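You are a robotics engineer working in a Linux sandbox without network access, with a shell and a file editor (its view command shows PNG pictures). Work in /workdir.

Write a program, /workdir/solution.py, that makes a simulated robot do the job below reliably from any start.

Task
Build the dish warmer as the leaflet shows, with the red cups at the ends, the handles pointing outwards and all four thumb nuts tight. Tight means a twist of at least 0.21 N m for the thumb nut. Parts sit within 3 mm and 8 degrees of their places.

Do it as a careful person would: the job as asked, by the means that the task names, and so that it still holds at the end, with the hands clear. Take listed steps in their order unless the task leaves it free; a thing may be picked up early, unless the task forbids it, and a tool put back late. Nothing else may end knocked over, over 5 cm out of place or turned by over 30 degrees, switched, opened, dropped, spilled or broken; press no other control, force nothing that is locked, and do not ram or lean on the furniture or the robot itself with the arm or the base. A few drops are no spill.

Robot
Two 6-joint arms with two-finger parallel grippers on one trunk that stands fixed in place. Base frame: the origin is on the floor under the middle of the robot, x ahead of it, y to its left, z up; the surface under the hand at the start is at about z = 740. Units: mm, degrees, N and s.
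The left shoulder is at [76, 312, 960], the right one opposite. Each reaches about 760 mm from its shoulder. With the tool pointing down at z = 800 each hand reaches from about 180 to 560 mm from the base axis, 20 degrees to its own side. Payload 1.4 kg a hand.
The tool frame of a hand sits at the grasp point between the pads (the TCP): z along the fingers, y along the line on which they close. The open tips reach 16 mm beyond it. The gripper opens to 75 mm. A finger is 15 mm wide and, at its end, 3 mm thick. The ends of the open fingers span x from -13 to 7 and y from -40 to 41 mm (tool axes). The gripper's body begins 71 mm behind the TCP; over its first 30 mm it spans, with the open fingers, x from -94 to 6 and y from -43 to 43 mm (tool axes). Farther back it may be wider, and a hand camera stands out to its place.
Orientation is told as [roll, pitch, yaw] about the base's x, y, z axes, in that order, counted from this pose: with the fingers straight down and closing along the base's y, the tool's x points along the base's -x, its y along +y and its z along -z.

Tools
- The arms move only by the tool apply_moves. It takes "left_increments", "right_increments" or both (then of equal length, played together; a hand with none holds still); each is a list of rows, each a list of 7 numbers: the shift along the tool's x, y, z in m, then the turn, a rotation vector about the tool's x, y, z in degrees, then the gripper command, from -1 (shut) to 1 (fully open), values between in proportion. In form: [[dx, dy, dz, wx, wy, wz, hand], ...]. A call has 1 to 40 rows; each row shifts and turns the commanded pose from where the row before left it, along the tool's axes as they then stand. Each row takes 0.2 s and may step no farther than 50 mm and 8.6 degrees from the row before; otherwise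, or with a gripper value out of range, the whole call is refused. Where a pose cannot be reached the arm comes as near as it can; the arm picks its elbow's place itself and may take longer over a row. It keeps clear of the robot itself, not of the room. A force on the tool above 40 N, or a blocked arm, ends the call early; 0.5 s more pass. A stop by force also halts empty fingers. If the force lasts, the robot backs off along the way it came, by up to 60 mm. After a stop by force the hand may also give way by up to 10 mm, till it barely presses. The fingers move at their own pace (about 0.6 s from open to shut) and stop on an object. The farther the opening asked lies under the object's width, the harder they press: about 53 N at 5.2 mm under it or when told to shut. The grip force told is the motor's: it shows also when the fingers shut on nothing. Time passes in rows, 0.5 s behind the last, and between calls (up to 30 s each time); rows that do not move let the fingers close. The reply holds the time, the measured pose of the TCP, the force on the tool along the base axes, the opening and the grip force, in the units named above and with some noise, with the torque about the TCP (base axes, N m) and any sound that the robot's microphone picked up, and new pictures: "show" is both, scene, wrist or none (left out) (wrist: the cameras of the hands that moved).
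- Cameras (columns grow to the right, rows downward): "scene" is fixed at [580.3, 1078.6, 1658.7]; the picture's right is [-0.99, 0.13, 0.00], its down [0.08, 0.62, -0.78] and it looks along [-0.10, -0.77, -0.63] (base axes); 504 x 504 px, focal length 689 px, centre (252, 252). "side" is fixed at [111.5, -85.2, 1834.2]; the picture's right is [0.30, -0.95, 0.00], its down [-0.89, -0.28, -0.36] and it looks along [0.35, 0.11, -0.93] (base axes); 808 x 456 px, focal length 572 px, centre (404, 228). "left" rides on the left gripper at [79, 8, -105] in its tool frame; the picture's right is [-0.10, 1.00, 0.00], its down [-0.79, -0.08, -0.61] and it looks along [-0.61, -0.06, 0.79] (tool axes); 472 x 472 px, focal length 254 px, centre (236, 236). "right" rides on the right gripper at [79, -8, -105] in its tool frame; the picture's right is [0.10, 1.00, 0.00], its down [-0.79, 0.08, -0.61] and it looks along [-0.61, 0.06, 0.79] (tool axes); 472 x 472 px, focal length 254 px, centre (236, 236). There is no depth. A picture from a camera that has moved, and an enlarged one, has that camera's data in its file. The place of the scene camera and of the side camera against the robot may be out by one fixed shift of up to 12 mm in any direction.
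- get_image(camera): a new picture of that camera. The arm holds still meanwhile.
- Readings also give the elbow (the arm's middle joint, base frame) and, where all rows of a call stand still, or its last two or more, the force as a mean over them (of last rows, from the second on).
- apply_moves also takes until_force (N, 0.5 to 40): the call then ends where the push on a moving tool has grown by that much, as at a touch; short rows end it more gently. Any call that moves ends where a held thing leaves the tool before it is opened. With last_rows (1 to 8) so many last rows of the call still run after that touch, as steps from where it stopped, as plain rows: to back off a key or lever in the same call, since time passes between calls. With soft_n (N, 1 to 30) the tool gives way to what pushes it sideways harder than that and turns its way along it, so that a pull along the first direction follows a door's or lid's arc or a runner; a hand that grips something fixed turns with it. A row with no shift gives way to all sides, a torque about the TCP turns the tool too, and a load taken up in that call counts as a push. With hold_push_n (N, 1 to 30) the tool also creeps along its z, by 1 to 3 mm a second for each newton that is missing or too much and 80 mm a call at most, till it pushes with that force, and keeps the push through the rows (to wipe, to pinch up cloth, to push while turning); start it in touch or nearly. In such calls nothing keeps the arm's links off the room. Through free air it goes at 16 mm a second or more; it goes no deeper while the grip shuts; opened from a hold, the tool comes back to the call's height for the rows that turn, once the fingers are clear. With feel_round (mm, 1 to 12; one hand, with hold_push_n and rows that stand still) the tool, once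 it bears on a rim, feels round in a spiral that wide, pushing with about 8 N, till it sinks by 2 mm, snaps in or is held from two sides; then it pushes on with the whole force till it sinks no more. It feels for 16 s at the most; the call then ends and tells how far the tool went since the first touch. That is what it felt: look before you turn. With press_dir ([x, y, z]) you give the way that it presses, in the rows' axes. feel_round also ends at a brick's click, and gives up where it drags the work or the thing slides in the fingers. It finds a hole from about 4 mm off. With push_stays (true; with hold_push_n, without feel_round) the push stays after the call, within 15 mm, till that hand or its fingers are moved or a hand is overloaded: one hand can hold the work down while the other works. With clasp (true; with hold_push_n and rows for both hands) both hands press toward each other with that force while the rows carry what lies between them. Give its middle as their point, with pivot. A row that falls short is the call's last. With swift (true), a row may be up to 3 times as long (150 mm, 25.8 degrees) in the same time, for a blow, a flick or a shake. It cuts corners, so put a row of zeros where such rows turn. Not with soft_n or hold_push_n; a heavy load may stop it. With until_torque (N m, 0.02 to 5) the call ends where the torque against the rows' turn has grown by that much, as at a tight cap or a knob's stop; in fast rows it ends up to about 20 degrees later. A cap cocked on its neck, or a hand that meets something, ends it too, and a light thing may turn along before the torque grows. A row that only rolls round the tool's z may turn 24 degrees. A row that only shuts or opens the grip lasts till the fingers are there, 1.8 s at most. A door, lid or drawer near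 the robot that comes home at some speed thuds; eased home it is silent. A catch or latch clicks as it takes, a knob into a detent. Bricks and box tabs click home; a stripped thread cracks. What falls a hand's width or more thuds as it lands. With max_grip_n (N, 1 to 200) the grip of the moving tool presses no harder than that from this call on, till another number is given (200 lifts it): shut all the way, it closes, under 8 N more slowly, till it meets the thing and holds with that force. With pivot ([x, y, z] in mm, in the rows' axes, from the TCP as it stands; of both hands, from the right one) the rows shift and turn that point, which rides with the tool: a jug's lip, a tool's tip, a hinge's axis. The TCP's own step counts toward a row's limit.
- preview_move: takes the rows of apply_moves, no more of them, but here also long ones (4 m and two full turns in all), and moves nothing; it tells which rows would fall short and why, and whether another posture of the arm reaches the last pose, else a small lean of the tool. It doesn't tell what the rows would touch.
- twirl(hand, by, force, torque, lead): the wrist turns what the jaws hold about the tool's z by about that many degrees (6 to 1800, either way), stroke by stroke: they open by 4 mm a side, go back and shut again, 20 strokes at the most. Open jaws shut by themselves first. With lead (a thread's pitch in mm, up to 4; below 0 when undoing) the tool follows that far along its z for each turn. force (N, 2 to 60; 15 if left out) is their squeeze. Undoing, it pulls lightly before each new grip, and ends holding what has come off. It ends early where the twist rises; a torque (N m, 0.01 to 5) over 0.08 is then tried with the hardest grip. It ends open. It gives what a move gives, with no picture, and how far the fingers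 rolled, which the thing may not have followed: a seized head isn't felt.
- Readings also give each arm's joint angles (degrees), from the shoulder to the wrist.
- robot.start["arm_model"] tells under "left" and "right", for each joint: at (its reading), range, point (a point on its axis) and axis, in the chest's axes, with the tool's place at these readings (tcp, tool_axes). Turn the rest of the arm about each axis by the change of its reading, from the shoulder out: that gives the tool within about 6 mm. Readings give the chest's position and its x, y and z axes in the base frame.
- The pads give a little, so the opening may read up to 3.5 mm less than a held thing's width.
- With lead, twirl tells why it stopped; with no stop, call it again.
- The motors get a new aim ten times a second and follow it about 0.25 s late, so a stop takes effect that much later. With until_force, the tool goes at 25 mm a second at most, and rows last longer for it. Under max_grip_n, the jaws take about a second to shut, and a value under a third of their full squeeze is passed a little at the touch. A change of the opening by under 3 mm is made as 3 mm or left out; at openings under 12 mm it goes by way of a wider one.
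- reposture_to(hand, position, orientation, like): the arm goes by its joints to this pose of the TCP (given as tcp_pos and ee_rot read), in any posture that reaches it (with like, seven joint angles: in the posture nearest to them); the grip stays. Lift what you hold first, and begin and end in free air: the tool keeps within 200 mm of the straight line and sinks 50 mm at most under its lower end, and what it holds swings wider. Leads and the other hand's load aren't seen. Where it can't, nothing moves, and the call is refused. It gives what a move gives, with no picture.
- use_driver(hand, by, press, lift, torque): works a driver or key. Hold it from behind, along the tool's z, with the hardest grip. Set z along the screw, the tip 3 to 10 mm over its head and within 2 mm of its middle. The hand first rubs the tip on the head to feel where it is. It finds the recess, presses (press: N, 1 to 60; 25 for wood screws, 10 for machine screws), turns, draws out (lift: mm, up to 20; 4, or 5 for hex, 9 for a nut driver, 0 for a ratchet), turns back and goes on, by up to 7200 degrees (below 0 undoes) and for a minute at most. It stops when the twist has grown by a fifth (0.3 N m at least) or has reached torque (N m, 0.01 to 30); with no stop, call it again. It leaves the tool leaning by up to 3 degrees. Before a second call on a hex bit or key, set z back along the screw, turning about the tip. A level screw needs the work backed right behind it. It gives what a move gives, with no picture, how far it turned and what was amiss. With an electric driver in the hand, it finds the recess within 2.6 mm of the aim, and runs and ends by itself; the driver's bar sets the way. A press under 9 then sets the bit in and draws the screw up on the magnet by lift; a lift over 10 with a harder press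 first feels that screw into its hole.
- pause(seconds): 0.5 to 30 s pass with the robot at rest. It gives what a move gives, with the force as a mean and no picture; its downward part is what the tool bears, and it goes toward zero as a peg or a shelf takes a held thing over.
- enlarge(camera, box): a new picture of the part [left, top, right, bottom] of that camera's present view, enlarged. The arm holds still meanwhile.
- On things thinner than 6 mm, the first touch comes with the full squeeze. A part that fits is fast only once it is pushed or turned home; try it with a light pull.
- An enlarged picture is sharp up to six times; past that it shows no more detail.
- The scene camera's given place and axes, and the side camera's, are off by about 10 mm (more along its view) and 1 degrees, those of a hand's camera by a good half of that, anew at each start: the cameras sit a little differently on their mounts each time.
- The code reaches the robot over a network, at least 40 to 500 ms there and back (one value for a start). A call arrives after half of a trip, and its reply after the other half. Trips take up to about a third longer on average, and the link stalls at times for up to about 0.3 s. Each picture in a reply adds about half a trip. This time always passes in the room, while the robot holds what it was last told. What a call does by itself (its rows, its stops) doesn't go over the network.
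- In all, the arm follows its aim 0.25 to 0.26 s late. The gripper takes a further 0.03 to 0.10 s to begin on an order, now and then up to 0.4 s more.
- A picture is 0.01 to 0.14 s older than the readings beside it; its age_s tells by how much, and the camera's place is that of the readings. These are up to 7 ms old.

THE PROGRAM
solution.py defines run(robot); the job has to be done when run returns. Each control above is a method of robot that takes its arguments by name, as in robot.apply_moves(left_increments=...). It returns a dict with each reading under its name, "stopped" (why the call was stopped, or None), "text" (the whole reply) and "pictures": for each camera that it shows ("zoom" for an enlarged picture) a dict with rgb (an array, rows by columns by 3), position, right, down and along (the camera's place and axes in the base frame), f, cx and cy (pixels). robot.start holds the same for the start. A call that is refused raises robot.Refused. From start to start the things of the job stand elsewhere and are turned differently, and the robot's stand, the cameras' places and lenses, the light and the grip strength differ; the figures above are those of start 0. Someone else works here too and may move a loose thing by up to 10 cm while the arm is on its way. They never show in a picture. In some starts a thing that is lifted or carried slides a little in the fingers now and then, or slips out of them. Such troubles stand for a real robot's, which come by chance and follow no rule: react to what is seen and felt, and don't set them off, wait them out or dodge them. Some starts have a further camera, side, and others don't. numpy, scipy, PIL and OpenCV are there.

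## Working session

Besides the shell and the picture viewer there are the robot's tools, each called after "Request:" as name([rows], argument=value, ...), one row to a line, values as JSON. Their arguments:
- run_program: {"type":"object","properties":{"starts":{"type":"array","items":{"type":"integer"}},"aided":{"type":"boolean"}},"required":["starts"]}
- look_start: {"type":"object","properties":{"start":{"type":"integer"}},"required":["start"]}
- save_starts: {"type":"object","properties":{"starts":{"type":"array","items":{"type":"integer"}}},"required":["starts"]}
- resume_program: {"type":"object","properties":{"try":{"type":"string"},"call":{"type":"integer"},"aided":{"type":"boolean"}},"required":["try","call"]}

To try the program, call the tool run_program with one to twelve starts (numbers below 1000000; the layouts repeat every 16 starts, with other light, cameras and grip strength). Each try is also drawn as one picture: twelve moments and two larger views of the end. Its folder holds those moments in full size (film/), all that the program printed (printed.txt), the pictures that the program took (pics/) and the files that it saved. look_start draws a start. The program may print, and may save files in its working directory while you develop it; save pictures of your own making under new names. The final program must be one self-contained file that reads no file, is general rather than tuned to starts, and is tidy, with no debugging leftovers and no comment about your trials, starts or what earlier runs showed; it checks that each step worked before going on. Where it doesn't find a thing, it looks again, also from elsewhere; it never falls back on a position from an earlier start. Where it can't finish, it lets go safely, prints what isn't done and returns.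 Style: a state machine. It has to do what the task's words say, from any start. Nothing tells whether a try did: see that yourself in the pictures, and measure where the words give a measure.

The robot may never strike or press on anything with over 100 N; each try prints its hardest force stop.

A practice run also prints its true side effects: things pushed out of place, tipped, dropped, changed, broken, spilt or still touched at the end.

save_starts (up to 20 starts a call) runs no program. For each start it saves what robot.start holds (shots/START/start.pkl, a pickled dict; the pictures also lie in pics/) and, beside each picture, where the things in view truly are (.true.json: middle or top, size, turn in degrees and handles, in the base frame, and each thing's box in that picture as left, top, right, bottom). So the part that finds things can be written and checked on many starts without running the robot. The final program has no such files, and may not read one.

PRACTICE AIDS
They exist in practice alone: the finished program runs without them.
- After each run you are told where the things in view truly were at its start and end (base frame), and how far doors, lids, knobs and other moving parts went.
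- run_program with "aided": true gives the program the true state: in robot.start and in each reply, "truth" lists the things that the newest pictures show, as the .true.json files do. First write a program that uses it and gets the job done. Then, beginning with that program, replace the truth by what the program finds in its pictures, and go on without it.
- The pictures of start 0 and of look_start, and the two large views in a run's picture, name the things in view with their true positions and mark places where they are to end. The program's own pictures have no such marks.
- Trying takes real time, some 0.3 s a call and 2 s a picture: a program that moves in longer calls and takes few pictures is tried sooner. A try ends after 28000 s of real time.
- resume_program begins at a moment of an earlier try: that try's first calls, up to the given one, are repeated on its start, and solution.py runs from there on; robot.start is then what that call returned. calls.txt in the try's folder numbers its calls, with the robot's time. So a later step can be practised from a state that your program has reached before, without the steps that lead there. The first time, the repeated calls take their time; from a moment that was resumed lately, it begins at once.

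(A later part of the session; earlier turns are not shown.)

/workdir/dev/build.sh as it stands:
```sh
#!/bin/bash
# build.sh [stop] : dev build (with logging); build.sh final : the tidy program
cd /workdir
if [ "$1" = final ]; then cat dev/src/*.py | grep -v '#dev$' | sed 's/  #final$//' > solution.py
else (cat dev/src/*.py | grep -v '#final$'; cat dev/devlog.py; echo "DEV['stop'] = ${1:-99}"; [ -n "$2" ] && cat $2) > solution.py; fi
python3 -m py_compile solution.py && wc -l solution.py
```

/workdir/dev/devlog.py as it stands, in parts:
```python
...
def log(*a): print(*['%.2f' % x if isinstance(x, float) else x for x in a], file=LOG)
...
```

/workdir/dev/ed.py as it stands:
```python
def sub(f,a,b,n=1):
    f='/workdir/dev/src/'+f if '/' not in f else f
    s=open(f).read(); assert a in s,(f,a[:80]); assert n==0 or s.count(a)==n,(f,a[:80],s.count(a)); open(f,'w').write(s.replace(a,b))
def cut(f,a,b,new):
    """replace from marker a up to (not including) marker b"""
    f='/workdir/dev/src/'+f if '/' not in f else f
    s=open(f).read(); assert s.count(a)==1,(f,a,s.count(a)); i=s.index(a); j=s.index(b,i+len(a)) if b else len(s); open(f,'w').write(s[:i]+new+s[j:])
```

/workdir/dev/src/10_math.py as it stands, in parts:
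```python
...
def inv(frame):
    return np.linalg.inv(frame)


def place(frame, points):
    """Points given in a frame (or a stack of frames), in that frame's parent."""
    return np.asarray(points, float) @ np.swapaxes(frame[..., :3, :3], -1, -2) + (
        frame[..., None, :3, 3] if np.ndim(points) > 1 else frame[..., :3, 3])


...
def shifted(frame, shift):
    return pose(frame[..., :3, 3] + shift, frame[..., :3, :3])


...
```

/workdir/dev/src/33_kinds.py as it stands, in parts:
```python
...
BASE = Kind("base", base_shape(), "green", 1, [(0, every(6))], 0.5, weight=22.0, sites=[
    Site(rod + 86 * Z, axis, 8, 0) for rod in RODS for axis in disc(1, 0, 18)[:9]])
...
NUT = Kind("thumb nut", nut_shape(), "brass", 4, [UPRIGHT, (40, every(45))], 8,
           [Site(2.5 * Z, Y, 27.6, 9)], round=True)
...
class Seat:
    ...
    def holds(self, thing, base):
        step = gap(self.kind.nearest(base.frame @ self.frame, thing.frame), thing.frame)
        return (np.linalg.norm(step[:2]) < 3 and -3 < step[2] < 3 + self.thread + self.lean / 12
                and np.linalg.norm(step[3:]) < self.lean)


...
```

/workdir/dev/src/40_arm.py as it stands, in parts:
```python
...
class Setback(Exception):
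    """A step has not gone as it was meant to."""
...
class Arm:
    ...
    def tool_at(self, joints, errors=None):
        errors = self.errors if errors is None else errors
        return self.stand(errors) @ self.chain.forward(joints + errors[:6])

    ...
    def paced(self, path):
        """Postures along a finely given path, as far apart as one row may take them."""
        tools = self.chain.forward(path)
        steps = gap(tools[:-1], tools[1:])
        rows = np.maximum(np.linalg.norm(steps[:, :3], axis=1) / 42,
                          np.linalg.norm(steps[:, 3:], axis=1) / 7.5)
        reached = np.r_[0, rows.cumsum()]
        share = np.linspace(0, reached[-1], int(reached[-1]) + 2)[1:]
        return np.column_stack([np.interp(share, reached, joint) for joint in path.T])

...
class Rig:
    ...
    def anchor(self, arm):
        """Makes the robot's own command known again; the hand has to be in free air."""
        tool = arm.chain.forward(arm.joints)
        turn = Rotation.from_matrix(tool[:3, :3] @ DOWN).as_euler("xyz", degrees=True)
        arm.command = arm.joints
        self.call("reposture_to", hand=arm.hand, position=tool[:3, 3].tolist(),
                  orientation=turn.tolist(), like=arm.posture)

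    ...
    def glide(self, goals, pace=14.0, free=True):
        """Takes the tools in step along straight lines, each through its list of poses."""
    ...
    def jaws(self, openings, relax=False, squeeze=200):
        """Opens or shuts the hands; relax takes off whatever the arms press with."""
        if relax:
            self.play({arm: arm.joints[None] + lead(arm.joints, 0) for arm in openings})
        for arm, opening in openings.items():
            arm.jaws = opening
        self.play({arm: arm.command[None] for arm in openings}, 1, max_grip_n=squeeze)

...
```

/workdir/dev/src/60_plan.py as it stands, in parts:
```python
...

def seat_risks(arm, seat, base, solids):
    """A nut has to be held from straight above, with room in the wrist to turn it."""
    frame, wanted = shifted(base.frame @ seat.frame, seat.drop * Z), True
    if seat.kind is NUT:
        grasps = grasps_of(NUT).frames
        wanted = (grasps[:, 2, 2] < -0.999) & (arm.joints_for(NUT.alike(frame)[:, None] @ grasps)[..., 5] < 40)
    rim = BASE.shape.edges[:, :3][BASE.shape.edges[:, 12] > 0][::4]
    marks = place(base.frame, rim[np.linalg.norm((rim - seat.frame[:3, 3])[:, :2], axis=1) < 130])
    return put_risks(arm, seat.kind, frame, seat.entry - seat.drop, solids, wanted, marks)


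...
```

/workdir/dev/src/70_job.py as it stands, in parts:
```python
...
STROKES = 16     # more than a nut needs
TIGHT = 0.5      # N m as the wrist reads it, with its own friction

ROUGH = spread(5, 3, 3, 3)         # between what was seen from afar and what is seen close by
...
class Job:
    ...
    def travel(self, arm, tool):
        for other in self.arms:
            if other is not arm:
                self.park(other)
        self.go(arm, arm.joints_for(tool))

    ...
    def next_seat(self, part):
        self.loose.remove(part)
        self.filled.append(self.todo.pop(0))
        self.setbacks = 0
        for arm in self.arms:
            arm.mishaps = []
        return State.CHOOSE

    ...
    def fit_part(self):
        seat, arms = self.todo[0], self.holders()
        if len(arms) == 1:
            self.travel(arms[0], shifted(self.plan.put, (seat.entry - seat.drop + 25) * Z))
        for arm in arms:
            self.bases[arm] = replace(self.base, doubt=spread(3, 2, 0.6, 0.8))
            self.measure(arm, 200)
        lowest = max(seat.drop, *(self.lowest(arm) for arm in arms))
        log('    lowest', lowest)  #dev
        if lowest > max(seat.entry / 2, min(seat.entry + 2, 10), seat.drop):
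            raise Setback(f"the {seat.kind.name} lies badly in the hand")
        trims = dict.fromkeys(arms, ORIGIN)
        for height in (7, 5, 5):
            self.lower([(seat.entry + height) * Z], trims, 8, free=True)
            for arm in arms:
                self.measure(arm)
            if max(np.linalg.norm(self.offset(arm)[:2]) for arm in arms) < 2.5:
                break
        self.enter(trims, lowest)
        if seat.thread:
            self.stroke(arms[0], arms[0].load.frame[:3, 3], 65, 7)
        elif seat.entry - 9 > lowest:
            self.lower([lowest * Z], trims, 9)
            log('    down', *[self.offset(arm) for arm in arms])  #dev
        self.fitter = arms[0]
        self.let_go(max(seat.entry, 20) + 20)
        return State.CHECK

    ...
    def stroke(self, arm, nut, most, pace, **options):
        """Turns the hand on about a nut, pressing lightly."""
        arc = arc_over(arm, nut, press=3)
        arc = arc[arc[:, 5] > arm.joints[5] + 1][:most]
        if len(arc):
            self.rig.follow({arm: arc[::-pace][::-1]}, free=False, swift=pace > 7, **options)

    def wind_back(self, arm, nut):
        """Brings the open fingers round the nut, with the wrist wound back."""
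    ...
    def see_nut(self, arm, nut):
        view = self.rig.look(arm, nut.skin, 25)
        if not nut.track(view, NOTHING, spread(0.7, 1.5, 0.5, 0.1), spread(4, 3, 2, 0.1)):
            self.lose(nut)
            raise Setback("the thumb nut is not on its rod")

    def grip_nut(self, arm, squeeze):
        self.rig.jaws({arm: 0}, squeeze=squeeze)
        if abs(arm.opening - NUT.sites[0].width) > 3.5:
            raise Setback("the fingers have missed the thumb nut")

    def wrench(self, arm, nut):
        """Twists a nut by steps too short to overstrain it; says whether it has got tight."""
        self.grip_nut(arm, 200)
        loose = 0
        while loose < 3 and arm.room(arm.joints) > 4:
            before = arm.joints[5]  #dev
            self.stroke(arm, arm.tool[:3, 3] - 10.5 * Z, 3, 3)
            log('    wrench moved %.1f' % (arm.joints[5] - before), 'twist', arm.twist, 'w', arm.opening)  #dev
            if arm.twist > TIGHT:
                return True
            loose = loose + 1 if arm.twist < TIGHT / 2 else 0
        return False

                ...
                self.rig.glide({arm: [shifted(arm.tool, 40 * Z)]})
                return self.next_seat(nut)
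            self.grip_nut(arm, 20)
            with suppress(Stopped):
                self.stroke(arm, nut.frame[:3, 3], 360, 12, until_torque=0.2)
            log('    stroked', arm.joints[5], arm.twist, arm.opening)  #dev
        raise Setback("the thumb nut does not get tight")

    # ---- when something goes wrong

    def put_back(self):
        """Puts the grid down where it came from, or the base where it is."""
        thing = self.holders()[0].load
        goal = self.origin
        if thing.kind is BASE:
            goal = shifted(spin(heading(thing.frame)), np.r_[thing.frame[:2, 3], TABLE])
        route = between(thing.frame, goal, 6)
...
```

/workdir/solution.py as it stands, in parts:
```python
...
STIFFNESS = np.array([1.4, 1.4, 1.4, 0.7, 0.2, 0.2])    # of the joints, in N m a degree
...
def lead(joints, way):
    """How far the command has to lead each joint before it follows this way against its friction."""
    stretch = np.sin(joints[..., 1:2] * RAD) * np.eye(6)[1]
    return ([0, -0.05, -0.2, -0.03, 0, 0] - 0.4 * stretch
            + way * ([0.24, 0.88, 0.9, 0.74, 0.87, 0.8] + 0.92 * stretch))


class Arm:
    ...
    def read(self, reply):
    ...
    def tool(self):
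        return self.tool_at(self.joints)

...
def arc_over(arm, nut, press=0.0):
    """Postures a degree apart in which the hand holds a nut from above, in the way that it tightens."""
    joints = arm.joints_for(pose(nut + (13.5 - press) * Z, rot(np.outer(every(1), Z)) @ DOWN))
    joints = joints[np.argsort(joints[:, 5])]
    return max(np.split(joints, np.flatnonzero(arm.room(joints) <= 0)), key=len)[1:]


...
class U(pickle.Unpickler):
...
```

```bash
cd /workdir && cat runs/*/text.txt | grep -o -i -E "(sound|heard|thud|click|crack)[^]]{0,80}" | sort | uniq -c | sort -rn | head; cat dev/load.py | head -30; cat > /tmp/t.py <<'E'
import sys; sys.argv=['x']
import os; os.chdir('/tmp')
src=open('/workdir/solution.py').read(); exec(src)
import pickle
class Rb: 
    class Refused(Exception): pass
DEV['robot']=Rb
job,state,_=U(open('/workdir/runs/033_start19/state0674.pkl','rb')).load()
for arm,nut in ((job.arms[0],[387,141,837.]),(job.arms[0],[297,141,837.]),(job.arms[1],[387,-148,837.])):
    arc=arc_over(arm,np.array(nut))
    d=np.gradient(arc,axis=0)
    fr=(lead(arc,1)-lead(arc,0))*STIFFNESS
    for k in range(0,len(arc),15): print(arm.hand, arc[k].round(), d[k].round(2), (abs(d[k])*fr[k]).round(2), (abs(d[k])*fr[k]).sum().round(2))
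    print(arm.chain.points[5], arm.chain.tool[:3,3])
E
python3 /tmp/t.py
```

```text
      1 heard: thud', 'stopped in row 7 (left hand): the held thing left the tool; the comman
      1 heard: thud', 'fingers rolled: 0.0', 'strokes: 0', 'stopped: the grip shut on nothing
      1 heard: thud'
"""exec the source parts into the caller's namespace (dev only)"""
import glob,os
os.environ.setdefault('OMP_NUM_THREADS','1')
def log(*a): pass
def shot(*a,**k): return ''
for _f in sorted(glob.glob('/workdir/dev/src/*.py')): exec(compile(open(_f).read(),_f,'exec'))
exec(open('/workdir/dev/util.py').read())
import time
def cam_of(p): return pose(p['position'],Rotation.from_matrix(np.array([p['right'],p['down'],p['along']]).T).as_matrix())
def overlay(view,items,im=None,s=1,col=(255,0,255),screens=NOTHING):
    if im is None: im=cv2.resize(view.rgb,None,fx=s,fy=s,interpolation=cv2.INTER_CUBIC)
    for shape,frame in items:
        t=Trace(view,shape,frame,screens)
        for p in t.pixels: cv2.circle(im,(int((p[0]+.5)*s*8-4),int((p[1]+.5)*s*8-4)),7,col,-1,cv2.LINE_AA,3)
    return im
left [  20.   22.  108.   51.   91. -115.] [-0.05  0.14 -0.2   0.06  0.    1.05] [0.02 0.23 0.25 0.03 0.   0.17] 0.7
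left [ 19.  25. 105.  52.  91. -99.] [-0.02  0.15 -0.22  0.07  0.    1.02] [0.01 0.26 0.28 0.04 0.   0.16] 0.74
left [ 19.  27. 102.  53.  91. -84.] [ 0.01  0.15 -0.23  0.08 -0.    0.99] [0.   0.27 0.29 0.04 0.   0.16] 0.76
left [ 20.  29.  98.  54.  91. -70.] [ 0.04  0.14 -0.22  0.08 -0.    0.96] [0.01 0.27 0.28 0.04 0.   0.15] 0.75
left [ 21.  31.  95.  55.  91. -56.] [ 0.06  0.13 -0.2   0.07 -0.    0.94] [0.02 0.24 0.25 0.04 0.   0.15] 0.71
left [ 22.  33.  92.  56.  91. -42.] [ 0.08  0.1  -0.17  0.06 -0.    0.92] [0.03 0.2  0.21 0.03 0.   0.15] 0.62
left [ 23.  34.  90.  57.  91. -28.] [ 0.1   0.07 -0.12  0.05 -0.    0.9 ] [0.03 0.14 0.15 0.02 0.   0.14] 0.5
left [ 25.  35.  89.  57.  91. -15.] [ 0.1   0.04 -0.07  0.03 -0.    0.9 ] [0.04 0.08 0.08 0.01 0.   0.14] 0.35
left [26. 35. 88. 58. 91. -1.] [ 0.11  0.   -0.    0.   -0.    0.89] [0.04 0.   0.01 0.   0.   0.14] 0.19
left [28. 35. 89. 58. 91. 12.] [ 0.11 -0.04  0.06 -0.02 -0.    0.89] [0.04 0.07 0.07 0.01 0.   0.14] 0.33
left [29. 34. 90. 57. 91. 26.] [ 0.1  -0.07  0.11 -0.04 -0.    0.9 ] [0.03 0.14 0.14 0.02 0.   0.14] 0.48
left [31. 33. 92. 56. 91. 39.] [ 0.09 -0.1   0.16 -0.06 -0.    0.91] [0.03 0.2  0.2  0.03 0.   0.15] 0.61
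left [32. 31. 95. 55. 91. 53.] [ 0.07 -0.13  0.2  -0.07 -0.    0.93] [0.02 0.24 0.25 0.04 0.   0.15] 0.7
left [33. 29. 98. 54. 91. 67.] [ 0.04 -0.14  0.22 -0.08 -0.    0.96] [0.01 0.26 0.28 0.04 0.   0.15] 0.75
left [ 33.  27. 101.  53.  91.  82.] [ 0.02 -0.15  0.23 -0.08 -0.    0.98] [0.01 0.27 0.29 0.04 0.   0.16] 0.76
left [ 33.  25. 105.  52.  91.  97.] [-0.02 -0.15  0.22 -0.07  0.    1.02] [0.01 0.26 0.28 0.04 0.   0.16] 0.75
left [ 33.  23. 108.  51.  91. 112.] [-0.05 -0.14  0.2  -0.06  0.    1.05] [0.02 0.24 0.25 0.03 0.   0.17] 0.7
[ 286.4  492.1 1128.4] [241.1 492.2 997.8]
left [  26.    7.  128.   46.   91. -114.] [-0.07  0.14 -0.16  0.02  0.    1.07] [0.02 0.2  0.21 0.01 0.   0.17] 0.61
left [ 25.   9. 125.  46.  91. -98.] [-0.02  0.15 -0.18  0.03  0.    1.02] [0.01 0.22 0.23 0.02 0.   0.16] 0.63
left [ 25.  12. 123.  47.  91. -83.] [ 0.02  0.15 -0.19  0.04 -0.    0.98] [0.01 0.22 0.24 0.02 0.   0.16] 0.64
left [ 26.  14. 120.  47.  91. -69.] [ 0.05  0.14 -0.18  0.04 -0.    0.95] [0.02 0.21 0.23 0.02 0.   0.15] 0.63
left [ 27.  16. 117.  48.  91. -55.] [ 0.08  0.12 -0.16  0.04 -0.    0.92] [0.03 0.19 0.2  0.02 0.   0.15] 0.59
left [ 28.  17. 115.  49.  91. -41.] [ 0.1   0.1  -0.13  0.03 -0.    0.9 ] [0.03 0.16 0.17 0.02 0.   0.14] 0.52
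left [ 30.  19. 113.  49.  91. -28.] [ 0.12  0.07 -0.1   0.03 -0.    0.88] [0.04 0.11 0.12 0.01 0.   0.14] 0.43
left [ 32.  19. 112.  49.  91. -15.] [ 0.13  0.04 -0.05  0.01 -0.    0.87] [0.04 0.06 0.07 0.01 0.   0.14] 0.32
left [ 34.  20. 112.  50.  91.  -2.] [ 0.13  0.   -0.01  0.   -0.    0.87] [0.04 0.   0.01 0.   0.   0.14] 0.2
left [ 36.  19. 112.  49.  91.  11.] [ 0.13 -0.03  0.04 -0.01 -0.    0.87] [0.04 0.05 0.05 0.01 0.   0.14] 0.29
left [ 38.  19. 113.  49.  91.  24.] [ 0.12 -0.06  0.08 -0.02 -0.    0.88] [0.04 0.1  0.11 0.01 0.   0.14] 0.4
left [ 40.  18. 115.  49.  91.  37.] [ 0.11 -0.09  0.12 -0.03 -0.    0.89] [0.04 0.15 0.16 0.02 0.   0.14] 0.5
left [ 41.  16. 117.  48.  91.  51.] [ 0.09 -0.12  0.15 -0.04 -0.    0.91] [0.03 0.19 0.19 0.02 0.   0.15] 0.58
left [ 42.  14. 119.  48.  91.  65.] [ 0.06 -0.14  0.18 -0.04 -0.    0.94] [0.02 0.21 0.22 0.02 0.   0.15] 0.62
left [ 43.  12. 122.  47.  91.  79.] [ 0.03 -0.15  0.19 -0.04 -0.    0.97] [0.01 0.22 0.23 0.02 0.   0.16] 0.64
left [ 43.  10. 125.  47.  91.  94.] [-0.01 -0.15  0.18 -0.03  0.    1.01] [0.   0.22 0.23 0.02 0.   0.16] 0.64
left [ 42.   7. 127.  46.  91. 110.] [-0.06 -0.15  0.17 -0.02  0.    1.06] [0.02 0.2  0.21 0.01 0.   0.17] 0.62
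[ 286.4  492.1 1128.4] [241.1 492.2 997.8]
right [  31.   21.  110.   49.   89. -115.] [ 0.05  0.14 -0.19  0.06 -0.    1.05] [0.02 0.23 0.25 0.03 0.   0.17] 0.69
right [ 32.  23. 107.  50.  89. -99.] [ 0.02  0.15 -0.22  0.07 -0.    1.02] [0.01 0.26 0.27 0.04 0.   0.16] 0.74
right [ 32.  25. 103.  51.  89. -84.] [-0.01  0.15 -0.23  0.08  0.    0.99] [0.   0.27 0.28 0.04 0.   0.16] 0.75
right [ 32.  28. 100.  53.  89. -70.] [-0.04  0.14 -0.22  0.08  0.    0.96] [0.01 0.26 0.28 0.04 0.   0.15] 0.75
right [ 31.  30.  97.  54.  89. -55.] [-0.07  0.13 -0.2   0.07  0.    0.93] [0.02 0.24 0.25 0.04 0.   0.15] 0.7
right [ 30.  32.  94.  55.  89. -42.] [-0.08  0.1  -0.17  0.06  0.    0.92] [0.03 0.2  0.21 0.03 0.   0.15] 0.61
right [ 28.  33.  92.  56.  89. -28.] [-0.1   0.08 -0.12  0.05  0.    0.9 ] [0.03 0.15 0.15 0.02 0.   0.14] 0.5
right [ 27.  34.  90.  56.  89. -14.] [-0.11  0.04 -0.06  0.02  0.    0.89] [0.04 0.08 0.08 0.01 0.   0.14] 0.35
right [25. 34. 90. 56. 89. -1.] [-0.11  0.   -0.    0.    0.    0.89] [0.04 0.01 0.01 0.   0.   0.14] 0.19
right [24. 34. 90. 56. 89. 12.] [-0.11 -0.03  0.06 -0.02  0.    0.89] [0.04 0.07 0.07 0.01 0.   0.14] 0.33
right [22. 33. 92. 56. 89. 26.] [-0.1  -0.07  0.11 -0.04  0.    0.9 ] [0.03 0.13 0.14 0.02 0.   0.14] 0.47
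right [21. 32. 94. 55. 89. 39.] [-0.09 -0.1   0.16 -0.06  0.    0.91] [0.03 0.19 0.2  0.03 0.   0.15] 0.6
right [19. 30. 96. 54. 89. 53.] [-0.07 -0.12  0.2  -0.07  0.    0.93] [0.02 0.23 0.25 0.04 0.   0.15] 0.69
right [ 19.  28. 100.  53.  89.  67.] [-0.04 -0.14  0.22 -0.08  0.    0.96] [0.02 0.26 0.27 0.04 0.   0.15] 0.74
right [ 18.  26. 103.  52.  89.  82.] [-0.02 -0.15  0.23 -0.08  0.    0.98] [0.01 0.27 0.28 0.04 0.   0.16] 0.75
right [ 18.  24. 106.  51.  89.  97.] [ 0.02 -0.15  0.22 -0.07 -0.    1.02] [0.01 0.26 0.28 0.04 0.   0.16] 0.74
right [ 19.  22. 109.  50.  89. 112.] [ 0.05 -0.14  0.2  -0.06 -0.    1.05] [0.02 0.24 0.25 0.03 0.   0.17] 0.7
[ 327.2 -434.7 1126.7] [ 281.6 -435.5  996.2]
```

```bash
cd /workdir && python3 - <<'E'
exec(open('dev/ed.py').read())
cut('70_job.py','    def wrench(self, arm, nut):','    # ---- when something goes wrong','''    def spin_on(self, arm, nut):
        """One quick stroke, with a grip that slips before it strains anything; says if the nut resists."""
        self.grip_nut(arm, 40)
        try:
            self.stroke(arm, nut.frame[:3, 3], 360, 12, until_torque=0.2)
        except Stopped:
            return True
        return arm.twist > TIGHT / 2

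    def wrench(self, arm, nut):
        """Twists a nut by steps too short to overstrain it; says whether it has got tight."""
        self.grip_nut(arm, 200)
        for step in [3] * 5 + [4] * 6:
            before = arm.joints[5]  #dev
            self.stroke(arm, nut.frame[:3, 3], step, step)
            log('    wrench moved %.1f' % (arm.joints[5] - before), 'twist', arm.twist, 'w', arm.opening, self.rig.last[arm.hand + '_grip_force'])  #dev
            if arm.twist > TIGHT:
                return True
        return False

    def tighten(self):
        seat = self.todo[0]
        nut = next(thing for thing in self.loose if thing.kind is NUT and seat.holds(thing, self.base))
        arm, level = self.arms[0 if nut.frame[1, 3] > 0 else 1], place(self.base.frame, seat.frame[:3, 3])[2]
        arm.jaws = 46
        self.travel(arm, shifted(arm.tool_at(arc_over(arm, nut.frame[:3, 3])[0]), 30 * Z))
        nut.doubt = ROUGH
        self.see_nut(arm, nut)
        self.rig.glide({arm: [arm.tool_at(arc_over(arm, nut.frame[:3, 3])[0])]}, 8)
        resists, heights = False, [np.inf] * 2
        for _ in range(STROKES):
            self.wind_back(arm, nut)
            heights.append(nut.frame[2, 3] - level)
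            log('    nut height', heights[-1], 'in tool', place(inv(arm.tool), nut.frame[:3, 3]))  #dev
            down = heights[-1] < 2.5 and (resists or heights[-3] - heights[-1] < 0.5)
            if down and self.wrench(arm, nut):
                self.rig.jaws({arm: 46}, relax=True)
                self.rig.glide({arm: [shifted(arm.tool, 40 * Z)]})
                return self.next_seat(nut)
            resists = self.spin_on(arm, nut)
            log('    stroked', arm.joints[5], arm.twist, arm.opening, resists)  #dev
        raise Setback("the thumb nut does not get tight")

''')
sub('70_job.py','TIGHT = 0.5      #','TIGHT = 0.48     #')
E
dev/build.sh 99; echo /workdir/runs/033_start19/state0534.pkl > dev/resume.txt
```

```text
2353 solution.py
```

Request:
resume_program(try="033_start19", call=534)

```text
start 19: the program ran to its end; ended at 1831 s after 399 calls; force stops 0; side effects: none; picture: runs/035_start19/film.png
truly, at the start (base frame, mm): warmer base middle [462.0, 48.0, 792.0], turned -106.0 degrees; top grid middle [656.0, 67.0, 746.0], turned -88.0 degrees; candle cup middle [364.0, 343.0, 750.0], turned 104.0 degrees; tea light middle [527.0, 522.0, 756.0], turned -84.0 degrees; candle cup middle [464.0, 490.0, 758.0], turned -90.0 degrees; tea light middle [536.0, 420.0, 756.0], turned -90.0 degrees; candle cup middle [436.0, 285.0, 758.0], turned -88.0 degrees; tea light middle [536.0, 350.0, 756.0], turned -90.0 degrees; candle cup middle [464.0, 350.0, 758.0], turned -90.0 degrees; tea light middle [644.0, 370.0, 748.0], turned 81.0 degrees; china pillar middle [632.0, 532.0, 767.0], turned 92.0 degrees; china pillar middle [602.0, 455.0, 775.0], turned 103.0 degrees; china pillar middle [642.0, 280.0, 767.0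], turned 85.0 degrees; china pillar middle [596.0, 374.0, 775.0], turned 115.0 degrees; wooden handle middle [558.0, -186.0, 756.0], turned -90.0 degrees; wooden handle middle [558.0, -279.0, 756.0], turned -90.0 degrees
truly, at the end (base frame, mm): warmer base middle [338.0, -2.0, 792.0], turned -90.0 degrees; top grid middle [338.0, -1.0, 815.0], turned -90.0 degrees; candle cup middle [351.0, 89.0, 764.0], turned -25.0 degrees; tea light middle [349.0, -32.0, 774.0], turned 46.0 degrees; candle cup middle [350.0, -32.0, 764.0], turned -161.0 degrees; tea light middle [349.0, 29.0, 774.0], turned -149.0 degrees; candle cup middle [349.0, 28.0, 764.0], turned -120.0 degrees; tea light middle [351.0, 89.0, 774.0], turned -111.0 degrees; candle cup middle [349.0, -91.0, 764.0], turned 46.0 degrees; tea light middle [349.0, -92.0, 774.0], turned 99.0 degrees; china pillar middle [291.0, -147.0, 781.0], turned -5.0 degrees; china pillar middle [295.0, 143.0, 781.0], turned -45.0 degrees; china pillar middle [382.0, -147.0, 781.0], turned 41.0 degrees; china pillar middle [384.0, 143.0, 781.0], turned 15.0 degrees; wooden handle middle [339.0, 163.0, 829.0], turned 89.0 degrees; wooden handle middle [336.0, -167.0, 829.0], turned -91.0 degrees
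The dish warmer is built, and its four nuts are tight.
```

```bash
cd /workdir && grep -E "SETBACK|^==|checked|plan |nut height|stroked|wrench|!!" runs/035_start19/log.txt | cut -c1-130 | head -170; grep heard runs/035_start19/text.txt | cut -c1-200
```

```text
== TIGHTEN call 534 t 0 cpu 0.37
    nut height 6.11 in tool [-1.3  -0.34 14.03]
    stroked 113.88 0.10 26.50 False
    nut height 5.22 in tool [-1.15 -0.49 14.82]
    stroked 113.44 0.09 26.40 False
    nut height 4.53 in tool [ 0.76  1.21 14.21]
    stroked 113.56 0.10 26.30 False
    nut height 3.64 in tool [ 0.68  0.55 15.4 ]
    stroked 113.35 0.09 26.20 False
    nut height 3.05 in tool [ 0.43  1.24 15.69]
    stroked 113.24 0.09 26.20 False
    nut height 2.23 in tool [-0.9  -0.52 14.4 ]
    stroked 113.33 0.11 26.40 False
    nut height 1.77 in tool [-0.47 -0.54 14.39]
    stroked 113.30 0.12 26.40 False
    nut height 1.21 in tool [ 0.51 -0.37 13.66]
    stroked 113.31 0.08 26.40 False
    nut height 0.20 in tool [-0.14 -0.38 15.14]
    stroked 111.42 0.49 26.60 True
    nut height -0.44 in tool [ 0.4   0.34 15.5 ]
    wrench moved 0.5 twist 0.46 w 26.60 59.90
    wrench moved 0.6 twist 0.52 w 26.60 60.30
== CHOOSE call 610 t 1141.60 cpu 2.18
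  plan thumb nut right 0.10 direct [ 439. -255.  755.] lean 0/0 put [297. 142. 857.]
== PICK call 610 t 1141.60 cpu 2.48
== FIT call 618 t 1157.10 cpu 2.75
== CHECK call 632 t 1182.30 cpu 3.24
  checked thumb nut True [ 1.1  -0.51  9.36  0.2   0.26  0.  ]
== CHOOSE call 634 t 1182.30 cpu 3.48
== TIGHTEN call 634 t 1182.30 cpu 3.48
    nut height 6.62 in tool [-1.87 -0.44 15.16]
    stroked 112.83 0.10 26.50 False
    nut height 5.27 in tool [-1.26 -1.1  15.21]
    stroked 113.71 0.10 26.40 False
    nut height 4.74 in tool [-1.23 -0.85 15.04]
    stroked 113.46 0.14 26.40 False
    nut height 3.89 in tool [ 1.11 -1.   13.61]
    stroked 113.84 0.13 26.40 False
    nut height 3.17 in tool [-0.02  0.21 14.42]
    stroked 113.83 0.14 26.40 False
    nut height 2.24 in tool [ 0.37 -0.14 14.75]
    stroked 113.77 0.09 26.60 False
    nut height 1.26 in tool [-0.14 -0.82 14.85]
    stroked 113.10 0.09 26.80 False
    nut height 0.58 in tool [ 0.15 -0.39 15.02]
    stroked 113.72 0.07 26.80 False
    nut height -0.19 in tool [ 0.02 -1.41 14.49]
    stroked 110.79 0.44 26.40 True
    nut height -1.38 in tool [-0.27 -1.09 14.58]
    wrench moved 0.5 twist 0.37 w 26.30 58.90
    wrench moved 0.6 twist 0.49 w 26.30 59.80
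== CHOOSE call 718 t 1365.30 cpu 4.90
  plan thumb nut right 0.04 direct [ 462. -336.  755.] lean 0/0 put [ 385. -147.  857.]
== PICK call 718 t 1365.30 cpu 5.16
== FIT call 726 t 1381.80 cpu 5.69
== CHECK call 738 t 1406.30 cpu 6.29
  checked thumb nut True [ 0.33 -0.01  7.64 -0.45  0.64 -0.  ]
== CHOOSE call 740 t 1406.30 cpu 6.63
== TIGHTEN call 740 t 1406.30 cpu 6.64
    nut height 6.12 in tool [ 0.91  1.54 14.33]
    stroked 113.78 0.12 26.40 False
    nut height 5.93 in tool [ 1.    1.58 14.63]
    stroked 113.48 0.09 26.30 False
    nut height 5.38 in tool [ 0.88 -0.45 13.98]
    stroked 113.31 0.11 26.20 False
    nut height 4.61 in tool [ 1.16  0.32 15.15]
    stroked 113.46 0.07 26.20 False
    nut height 3.80 in tool [ 1.64 -0.11 13.67]
    stroked 113.45 0.11 26.20 False
    nut height 2.93 in tool [ 1.28 -0.56 12.12]
    stroked 113.45 0.10 26.40 False
    nut height 2.05 in tool [ 0.95  0.71 15.31]
    stroked 113.48 0.08 26.20 False
    nut height 1.25 in tool [ 1.83 -0.19 13.89]
    !! apply_moves stopped in row 20 (right hand): the torque grew by the amount asked; the commanded pose is now the measured one
    stroked 78.81 -0.08 26.30 True
    nut height 0.37 in tool [ 1.14  1.51 15.58]
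SETBACK an arm has fallen short of its way
== RECOVER call 810 t 1563.70 cpu 9.16
== CHOOSE call 815 t 1570.60 cpu 9.19
== TIGHTEN call 815 t 1570.60 cpu 9.19
    nut height -0.21 in tool [-0.05  0.27 13.79]
    stroked 111.36 0.48 26.60 True
    nut height -0.18 in tool [-1.24 -0.16 14.95]
    wrench moved 0.6 twist 0.45 w 26.40 60.40
    wrench moved 1.3 twist 0.51 w 26.40 59.80
== CHOOSE call 834 t 1603.60 cpu 10.01
  plan thumb nut right 0.04 direct [ 457. -178.  755.] lean 0/0 put [ 293. -149.  857.]
== PICK call 834 t 1603.60 cpu 10.21
== FIT call 841 t 1619.80 cpu 10.83
== CHECK call 853 t 1645.80 cpu 11.39
  checked thumb nut True [ 0.16  0.14  6.96  0.96  0.35 -0.  ]
== CHOOSE call 854 t 1645.80 cpu 11.52
== TIGHTEN call 854 t 1645.80 cpu 11.52
    nut height 6.10 in tool [-1.51  0.58 14.17]
    stroked 113.87 0.07 26.50 False
    nut height 5.27 in tool [ 1.08  2.23 14.7 ]
    stroked 113.88 0.08 26.40 False
    nut height 4.88 in tool [ 0.05  1.11 14.39]
    stroked 113.70 0.06 26.60 False
    nut height 3.95 in tool [ 0.05  1.02 15.33]
    stroked 113.47 0.10 26.80 False
    nut height 3.49 in tool [-0.81  1.31 14.78]
    stroked 113.06 0.12 26.90 False
    nut height 2.50 in tool [-1.61  0.57 14.89]
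    stroked 113.40 0.10 26.90 False
    nut height 1.55 in tool [-1.14  0.9  15.13]
    stroked 113.52 0.09 26.60 False
    nut height 0.84 in tool [-0.17  1.71 14.92]
    !! apply_moves stopped in row 23 (right hand): the torque grew by the amount asked; the commanded pose is now the measured one
    stroked 113.35 -0.09 26.30 True
    nut height 0.19 in tool [-0.47  0.75 15.5 ]
    wrench moved 2.7 twist 0.08 w 26.20 60.10
    wrench moved 3.0 twist 0.07 w 26.20 60.10
    wrench moved 2.8 twist 0.06 w 26.20 60.70
    wrench moved 2.9 twist 0.09 w 26.20 60.00
    wrench moved 1.9 twist 0.10 w 26.20 60.10
    wrench moved 3.7 twist 0.07 w 26.20 59.60
    wrench moved 4.5 twist 0.09 w 26.20 59.80
    wrench moved 3.9 twist 0.07 w 26.20 60.50
    wrench moved 3.5 twist 0.11 w 26.20 60.10
    wrench moved 4.1 twist 0.10 w 26.20 60.20
    wrench moved 4.0 twist 0.08 w 26.20 60.10
    stroked 111.10 0.46 26.60 True
    nut height -0.34 in tool [ 0.62  0.43 14.43]
    wrench moved 0.8 twist 0.60 w 26.30 59.80
== CHOOSE call 932 t 1824.70 cpu 13.76
```

View /workdir/runs/035_start19/film.png

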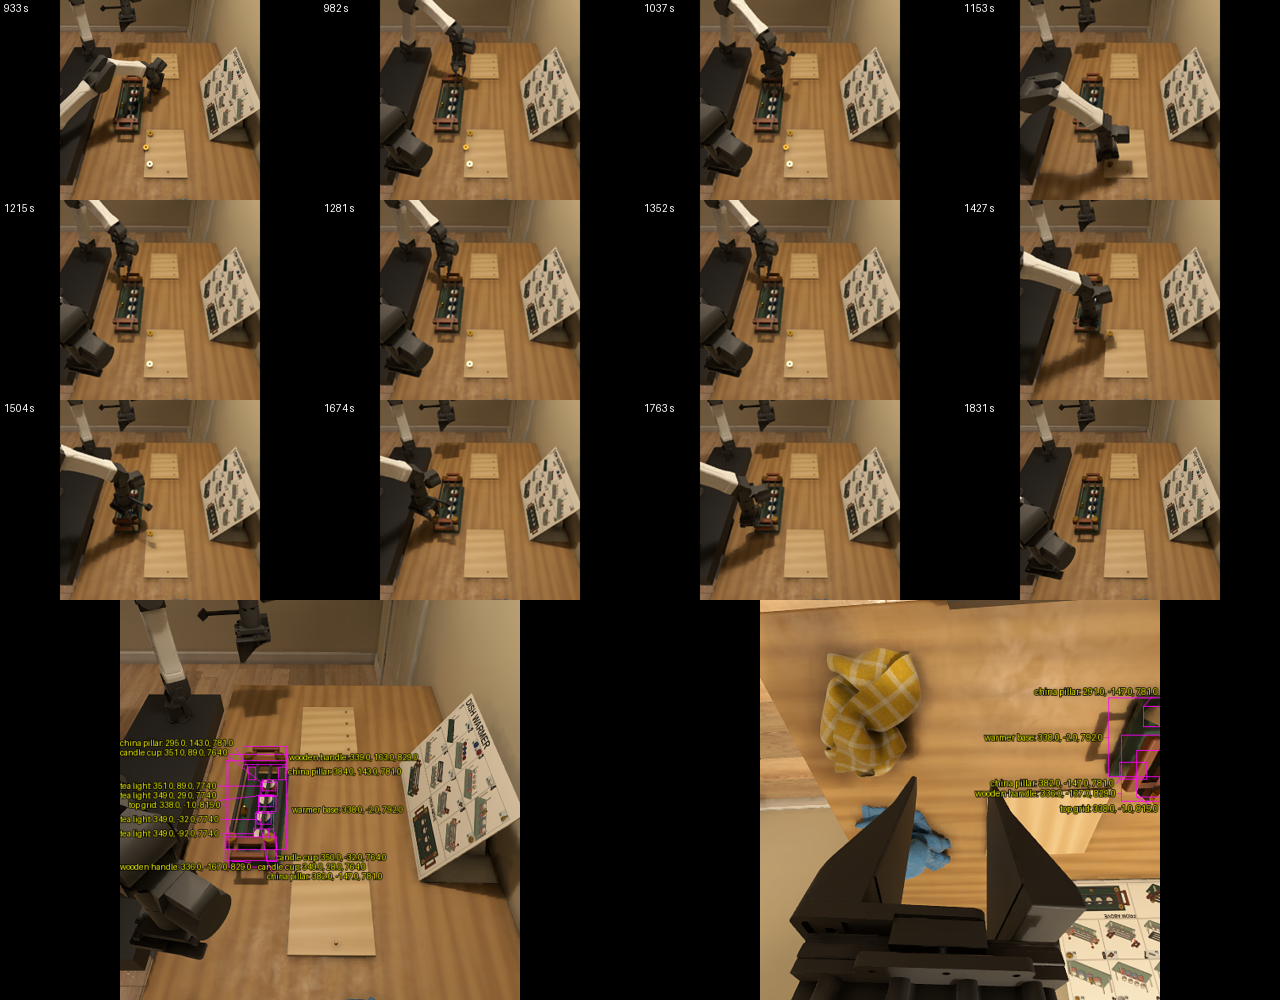

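```bash
cd /workdir && grep -v "joints allow" runs/035_start19/text.txt | grep -v "\[\]" | cut -c1-400 | head; grep -E "^80[0-9] |^81[0-2] " runs/035_start19/text.txt | cut -c1-300; grep -n -B14 "SETBACK an arm" runs/035_start19/log.txt | cut -c1-200; sed -n '/== FIT call 618/,/== CHECK call 632/p;/== FIT call 841/,/== CHECK call 853/p' runs/035_start19/log.txt | cut -c1-190
```

```text
801 apply_moves ["right joints allow a turn about the tool's z of: [240.0, 0.0]"]
802 apply_moves ["right joints allow a turn about the tool's z of: [240.0, 0.0]"]
803 apply_moves ["right joints allow a turn about the tool's z of: [240.0, 0.0]"]
804 apply_moves ["right joints allow a turn about the tool's z of: [40.0, -200.0]", 'stopped in row 20 (right hand): the torque grew by the amount asked; the commanded pose is now the measured one']
805 apply_moves ["right joints allow a turn about the tool's z of: [40.0, -200.0]"]
806 apply_moves ["right joints allow a turn about the tool's z of: [40.0, -200.0]"]
807 apply_moves ["right joints allow a turn about the tool's z of: [240.0, 0.0]"]
809 apply_moves ["right joints allow a turn about the tool's z of: [240.0, 0.0]"]
810 apply_moves ['right hand out of reach, approached as far as the arm can: row 1 (row 1: joint 6 at its end (1 is at the shoulder); short by 7.0 mm and 2.0 degrees)', "right joints allow a turn about the tool's z of: [240.0, 0.0]"]
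811 reposture_to []
812 apply_moves ["right joints allow a turn about the tool's z of: [240.0, 0.0]"]
277-    right 1 touch miss [-1.26  1.51  2.61  0.36 -0.02  0.26] lead [-0.4   1.54 -0.25 -1.05  1.17  0.09] F [-2.8, -0.7, 0.7] w 46.40
278-    nut height 2.05 in tool [ 0.95  0.71 15.31]
279-    right 21 touch miss [-1.    1.12  2.84 -0.03 -0.54  0.96] lead [-0.03 -0.72  0.46 -0.7   0.68  1.48] F [4.3, 0.9, 0.3] w 26.20
280-    stroked 113.48 0.08 26.20 False
281-    right 13 free miss [-2.29  1.52  3.4   0.49  0.14 -0.44] lead [-0.44 -0.75  0.74 -1.31 -0.38 -1.44] F [5.3, 3.3, -0.9] w 46.20
282-    track thumb nut sup 0.74 seen 1.00 [-0.37  1.   -1.12  0.13 -0.04 -0.03] #58
283-    right 1 touch miss [-1.29 -0.3   2.51  0.08  0.3  -0.04] lead [-0.2   1.34  0.92 -1.54  1.09 -0.8 ] F [-0.1, 0.3, 3.0] w 46.20
284-    right 1 touch miss [-2.1   0.67  1.4   0.02  0.22  0.16] lead [-0.21  1.33  0.65 -1.21  1.   -0.05] F [0.1, 0.6, 1.9] w 46.20
285-    nut height 1.25 in tool [ 1.83 -0.19 13.89]
286-    !! apply_moves stopped in row 20 (right hand): the torque grew by the amount asked; the commanded pose is now the measured one | right joints allow a turn about the tool's z of: [40.0, -200.0]
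287-    stroked 78.81 -0.08 26.30 True
288-    right 11 free miss [0.12 1.42 1.2  0.14 0.26 1.76] lead [-0.21 -1.3   0.93 -1.25 -0.62  0.99] F [5.5, 4.2, -0.2] w 46.30
289-    track thumb nut sup 0.75 seen 1.00 [ 0.22 -0.4  -0.88  0.03  0.12  0.01] #59
290-    nut height 0.37 in tool [ 1.14  1.51 15.58]
291:SETBACK an arm has fallen short of its way
== FIT call 618 t 1157.10 cpu 2.75
    right 34 free miss [-3.15  0.26 -3.32 -0.25  0.71  0.17] lead [ 0.08  0.92 -1.11  0.55  0.55 -0.78] F [-3.6, -8.3, -2.0] w 26.00
    track thumb nut sup 0.89 seen 0.79 [ 1.11 -0.24 -1.69 -0.08 -0.28  0.01] #13
    in hand [ 0.91  0.05 14.59] [-0. -0. -1.]
    track base sup 0.77 seen 0.25 [ 1.44  1.01 -0.04 -0.06 -0.22  0.35] #14
    offset [ 0.83 -2.8  33.94] tilt 0.89
    lowest 6
    right 2 free miss [-1.33 -1.7  -3.03 -0.61  0.38 -0.1 ] lead [-0.03 -2.37  0.74 -1.15  0.98 -0.13] F [3.6, 9.7, -0.3] w 26.00
    track thumb nut sup 0.85 seen 0.79 [-0.63  0.08 -0.8   0.21  0.66 -0.01] #15
    in hand [ 0.45  0.05 15.18] [ 0.01 -0.   -1.  ]
    track base sup 0.80 seen 0.05 [ 0.68  0.72  0.51 -0.11 -0.37  0.13] #16
    offset [ 2.47 -2.02 17.47] tilt 1.06
    right 1 free miss [-0.91 -2.48 -1.62 -0.39  0.52 -0.1 ] lead [ 0.36 -0.29 -0.64 -0.97  1.2   0.83] F [-1.2, -5.3, -2.3] w 26.00
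    track thumb nut sup 0.86 seen 0.79 [-0.42  0.06 -0.56  0.17  0.37 -0.01] #17
    in hand [ 0.27  0.05 15.41] [ 0.01 -0.   -1.  ]
    track base sup 0.81 seen 0.05 [ 0.04  0.46  0.53 -0.05 -0.25  0.19] #18
    offset [ 2.79 -0.81 16.75] tilt 0.77
    right 1 free miss [ 1.29  0.71  1.15  0.43  0.09 -0.29] lead [ 0.43  1.29 -0.88 -0.67  1.12  0.69] F [-3.8, -12.1, -2.0] w 26.00
    track thumb nut sup 0.85 seen 0.79 [ 0.05 -0.01  0.07 -0.18  0.05  0.04] #19
    in hand [ 0.29  0.05 15.39] [ 0.01 -0.   -1.  ]
    track base sup 0.79 seen 0.05 [-0.13 -0.03 -0.06 -0.13 -0.27  0.08] #20
    offset [-0.82  1.59 19.97] tilt 0.44
    right 7 touch miss [ 1.06 -0.59  3.58  0.02 -0.25 -0.3 ] lead [ 0.3   1.44  1.12 -1.27  0.65  0.56] F [2.5, 4.1, 6.8] w 26.00
    track thumb nut sup 0.87 seen 0.79 [-0.17  0.03 -0.23 -0.02  0.22 -0.03] #21
    in hand [ 0.25  0.04 15.44] [ 0.01 -0.   -1.  ]
    track base sup 0.80 seen 0.04 [ 0.42 -1.6   1.   -0.1   0.19  0.01] #22
    offset [-0.53  0.89  7.62] tilt 0.19
    right 5 touch miss [ 1.05 -1.57  4.75 -0.04 -0.6   1.06] lead [-0.26  2.94 -3.31  1.5  -1.44  1.83] F [-4.7, -11.2, -0.5] w 26.00
    right 4 free miss [-0.07  0.79  5.94  0.72 -0.24 -0.24] lead [-0.02 -1.23 -1.55  1.01  0.03 -0.27] F [-0.2, 0.7, -2.7] w 36.00
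== CHECK call 632 t 1182.30 cpu 3.24
== FIT call 841 t 1619.80 cpu 10.83
    right 17 free miss [ 0.65 -1.62 -2.91 -0.07  0.66 -0.09] lead [ 0.7   0.26 -1.03  0.74  0.3  -0.42] F [-3.7, -3.6, -2.0] w 26.00
    track thumb nut sup 0.78 seen 0.80 [-0.44 -0.18 -0.75 -0.33  0.16 -0.02] #65
    in hand [ 0.68  0.01 14.56] [ 0.01  0.01 -1.  ]
    track base sup 0.82 seen 0.30 [-2.15 -0.01 -0.81 -0.48  0.33  0.13] #66
    offset [ 2.79  1.3  34.01] tilt 0.31
    lowest 6
    right 2 free miss [ 0.95 -1.08 -0.31 -0.04 -0.02 -0.3 ] lead [ 0.51  0.89  0.73 -0.73  0.82  0.77] F [0.9, 0.0, 1.9] w 26.00
    track thumb nut sup 0.79 seen 0.79 [-0.39 -0.24  0.01 -0.04  0.5  -0.03] #67
    in hand [ 0.93  0.03 14.63] [ 0.01  0.   -1.  ]
    track base sup 0.86 seen 0.18 [ 0.64 -0.32  0.37 -0.02  0.19 -0.14] #68
    offset [ 1.04  0.3  19.91] tilt 0.11
    right 8 touch miss [-0.11 -0.72  7.31  0.07 -0.07 -0.2 ] lead [ 0.39  1.87  1.37 -2.24  0.02  0.75] F [1.8, -0.4, 10.0] w 26.00
    track thumb nut sup 0.79 seen 0.79 [-0.07 -0.07  0.01  0.04  0.41 -0.  ] #69
    in hand [ 0.97  0.01 14.65] [ 0.  0. -1.]
    track base sup 0.84 seen 0.18 [-0.31  0.14  0.   -0.04  0.29 -0.06] #70
    offset [ 0.9  -0.01 11.92] tilt 0.09
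    stuck [ 0.9  -0.01 11.92] trim [0. 0. 0.]
    right 26 touch miss [ 1.05  0.03  4.43  0.02 -0.38 -0.29] lead [ 0.29  1.55 -0.67  0.04  0.68  0.55] F [-3.9, -3.3, 2.2] w 26.00
    track thumb nut sup 0.86 seen 0.79 [-0.13  0.02  0.01  0.07  0.62 -0.01] #71
    in hand [ 1.    0.06 14.67] [ 0. -0. -1.]
    track base sup 0.80 seen 0.18 [-0.13 -0.3   0.19 -0.09  0.23 -0.11] #72
    offset [-0.73  1.17  5.93] tilt 0.18
    right 10 touch miss [ 1.82 -0.79  4.02  0.07 -0.75  0.76] lead [-0.15 -0.51  0.94 -1.02 -1.13  1.64] F [3.7, 1.8, 2.9] w 26.00
    right 4 free miss [ 0.12 -0.16  0.03  0.04 -0.13  0.3 ] lead [-0.24 -1.05 -1.17  0.84 -0.02 -0.5 ] F [-1.6, 1.1, -3.5] w 36.00
== CHECK call 853 t 1645.80 cpu 11.39
```

```bash
cd /workdir && python3 - <<'E'
exec(open('dev/ed.py').read())
sub('70_job.py','''        if seat.thread:
            self.stroke(arms[0], arms[0].load.frame[:3, 3], 65, 7)
        elif seat.entry - 9 > lowest:''','''        if seat.entry - 9 > lowest:''')
sub('70_job.py','''        except Stopped:
            return True
''','''        except Stopped:
            self.rig.jaws({arm: 46}, relax=True)
            self.rig.anchor(arm)
            return True
''')
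cut('60_plan.py','def seat_risks(','    rim = BASE.shape','''def seat_risks(arm, seat, base, solids):
    frame = shifted(base.frame @ seat.frame, seat.drop * Z)
''')
sub('60_plan.py','seat.entry - seat.drop, solids, wanted, marks)','seat.entry - seat.drop, solids, marks=marks)')
sub('40_arm.py','''np.linalg.norm(steps[:, :3], axis=1) / 42,''','''np.linalg.norm(steps[:, :3], axis=1) / (28 if self.load else 42),''')
E
dev/build.sh 99; grep -l "slipped\|left the tool" runs/*/log.txt; grep -h -B6 "left the tool" runs/02[0-7]*/log.txt | cut -c1-200 | tail -30
```

```text
2349 solution.py
runs/024_start0/log.txt
runs/028_start14/log.txt
runs/029_start15/log.txt
runs/031_start19/log.txt
runs/032_start19/log.txt
runs/033_start19/log.txt
    left 2 touch miss [-2.17 -0.38 -5.26 -0.07  0.54 -0.18] lead [-0.06 -3.87 -3.15  2.06 -0.5   0.16] F [-0.7, 0.9, -12.0] w 7.80
    right 2 touch miss [-4.06 -3.2  -3.9  -0.65  1.14 -0.1 ] lead [ 0.04 -5.38 -4.15 -1.28  0.02  0.1 ] F [-3.6, -2.3, -15.8] w 7.80
    weight (array([-0.06, -3.87, -3.15,  2.06, -0.5 ,  0.16]), array([ 0.  , -2.08, -1.46,  0.47, -1.06,  0.06])) (array([ 0.04, -5.38, -4.15, -1.28,  0.02,  0.1 ]), array([ 0.  , -4.14, -2.51, -1.14,
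    left 1 touch miss [-1.53  0.38 -4.96 -0.17  0.56  0.02] lead [-0.03 -3.79 -3.17  2.05  0.38  0.22] F [0.9, 0.4, -12.6] w 7.80
    right 1 touch miss [-4.54 -3.51 -3.52 -0.72  1.32 -0.2 ] lead [ 0.05 -5.4  -3.96 -3.2   0.01 -0.  ] F [-4.4, -2.4, -15.0] w 7.80
    weight (array([-0.03, -3.79, -3.17,  2.05,  0.38,  0.22]), array([ 0.  , -2.08, -1.46,  0.47, -1.08,  0.06])) (array([ 0.05, -5.4 , -3.96, -3.2 ,  0.01, -0.  ]), array([ 0.  , -4.14, -2.5 , -1.13,
    !! apply_moves stopped in row 24 (right hand): the held thing left the tool; the commanded pose is now the measured one | left joints allow a turn about the tool's z of: [90.0, -150.0] right joint
```

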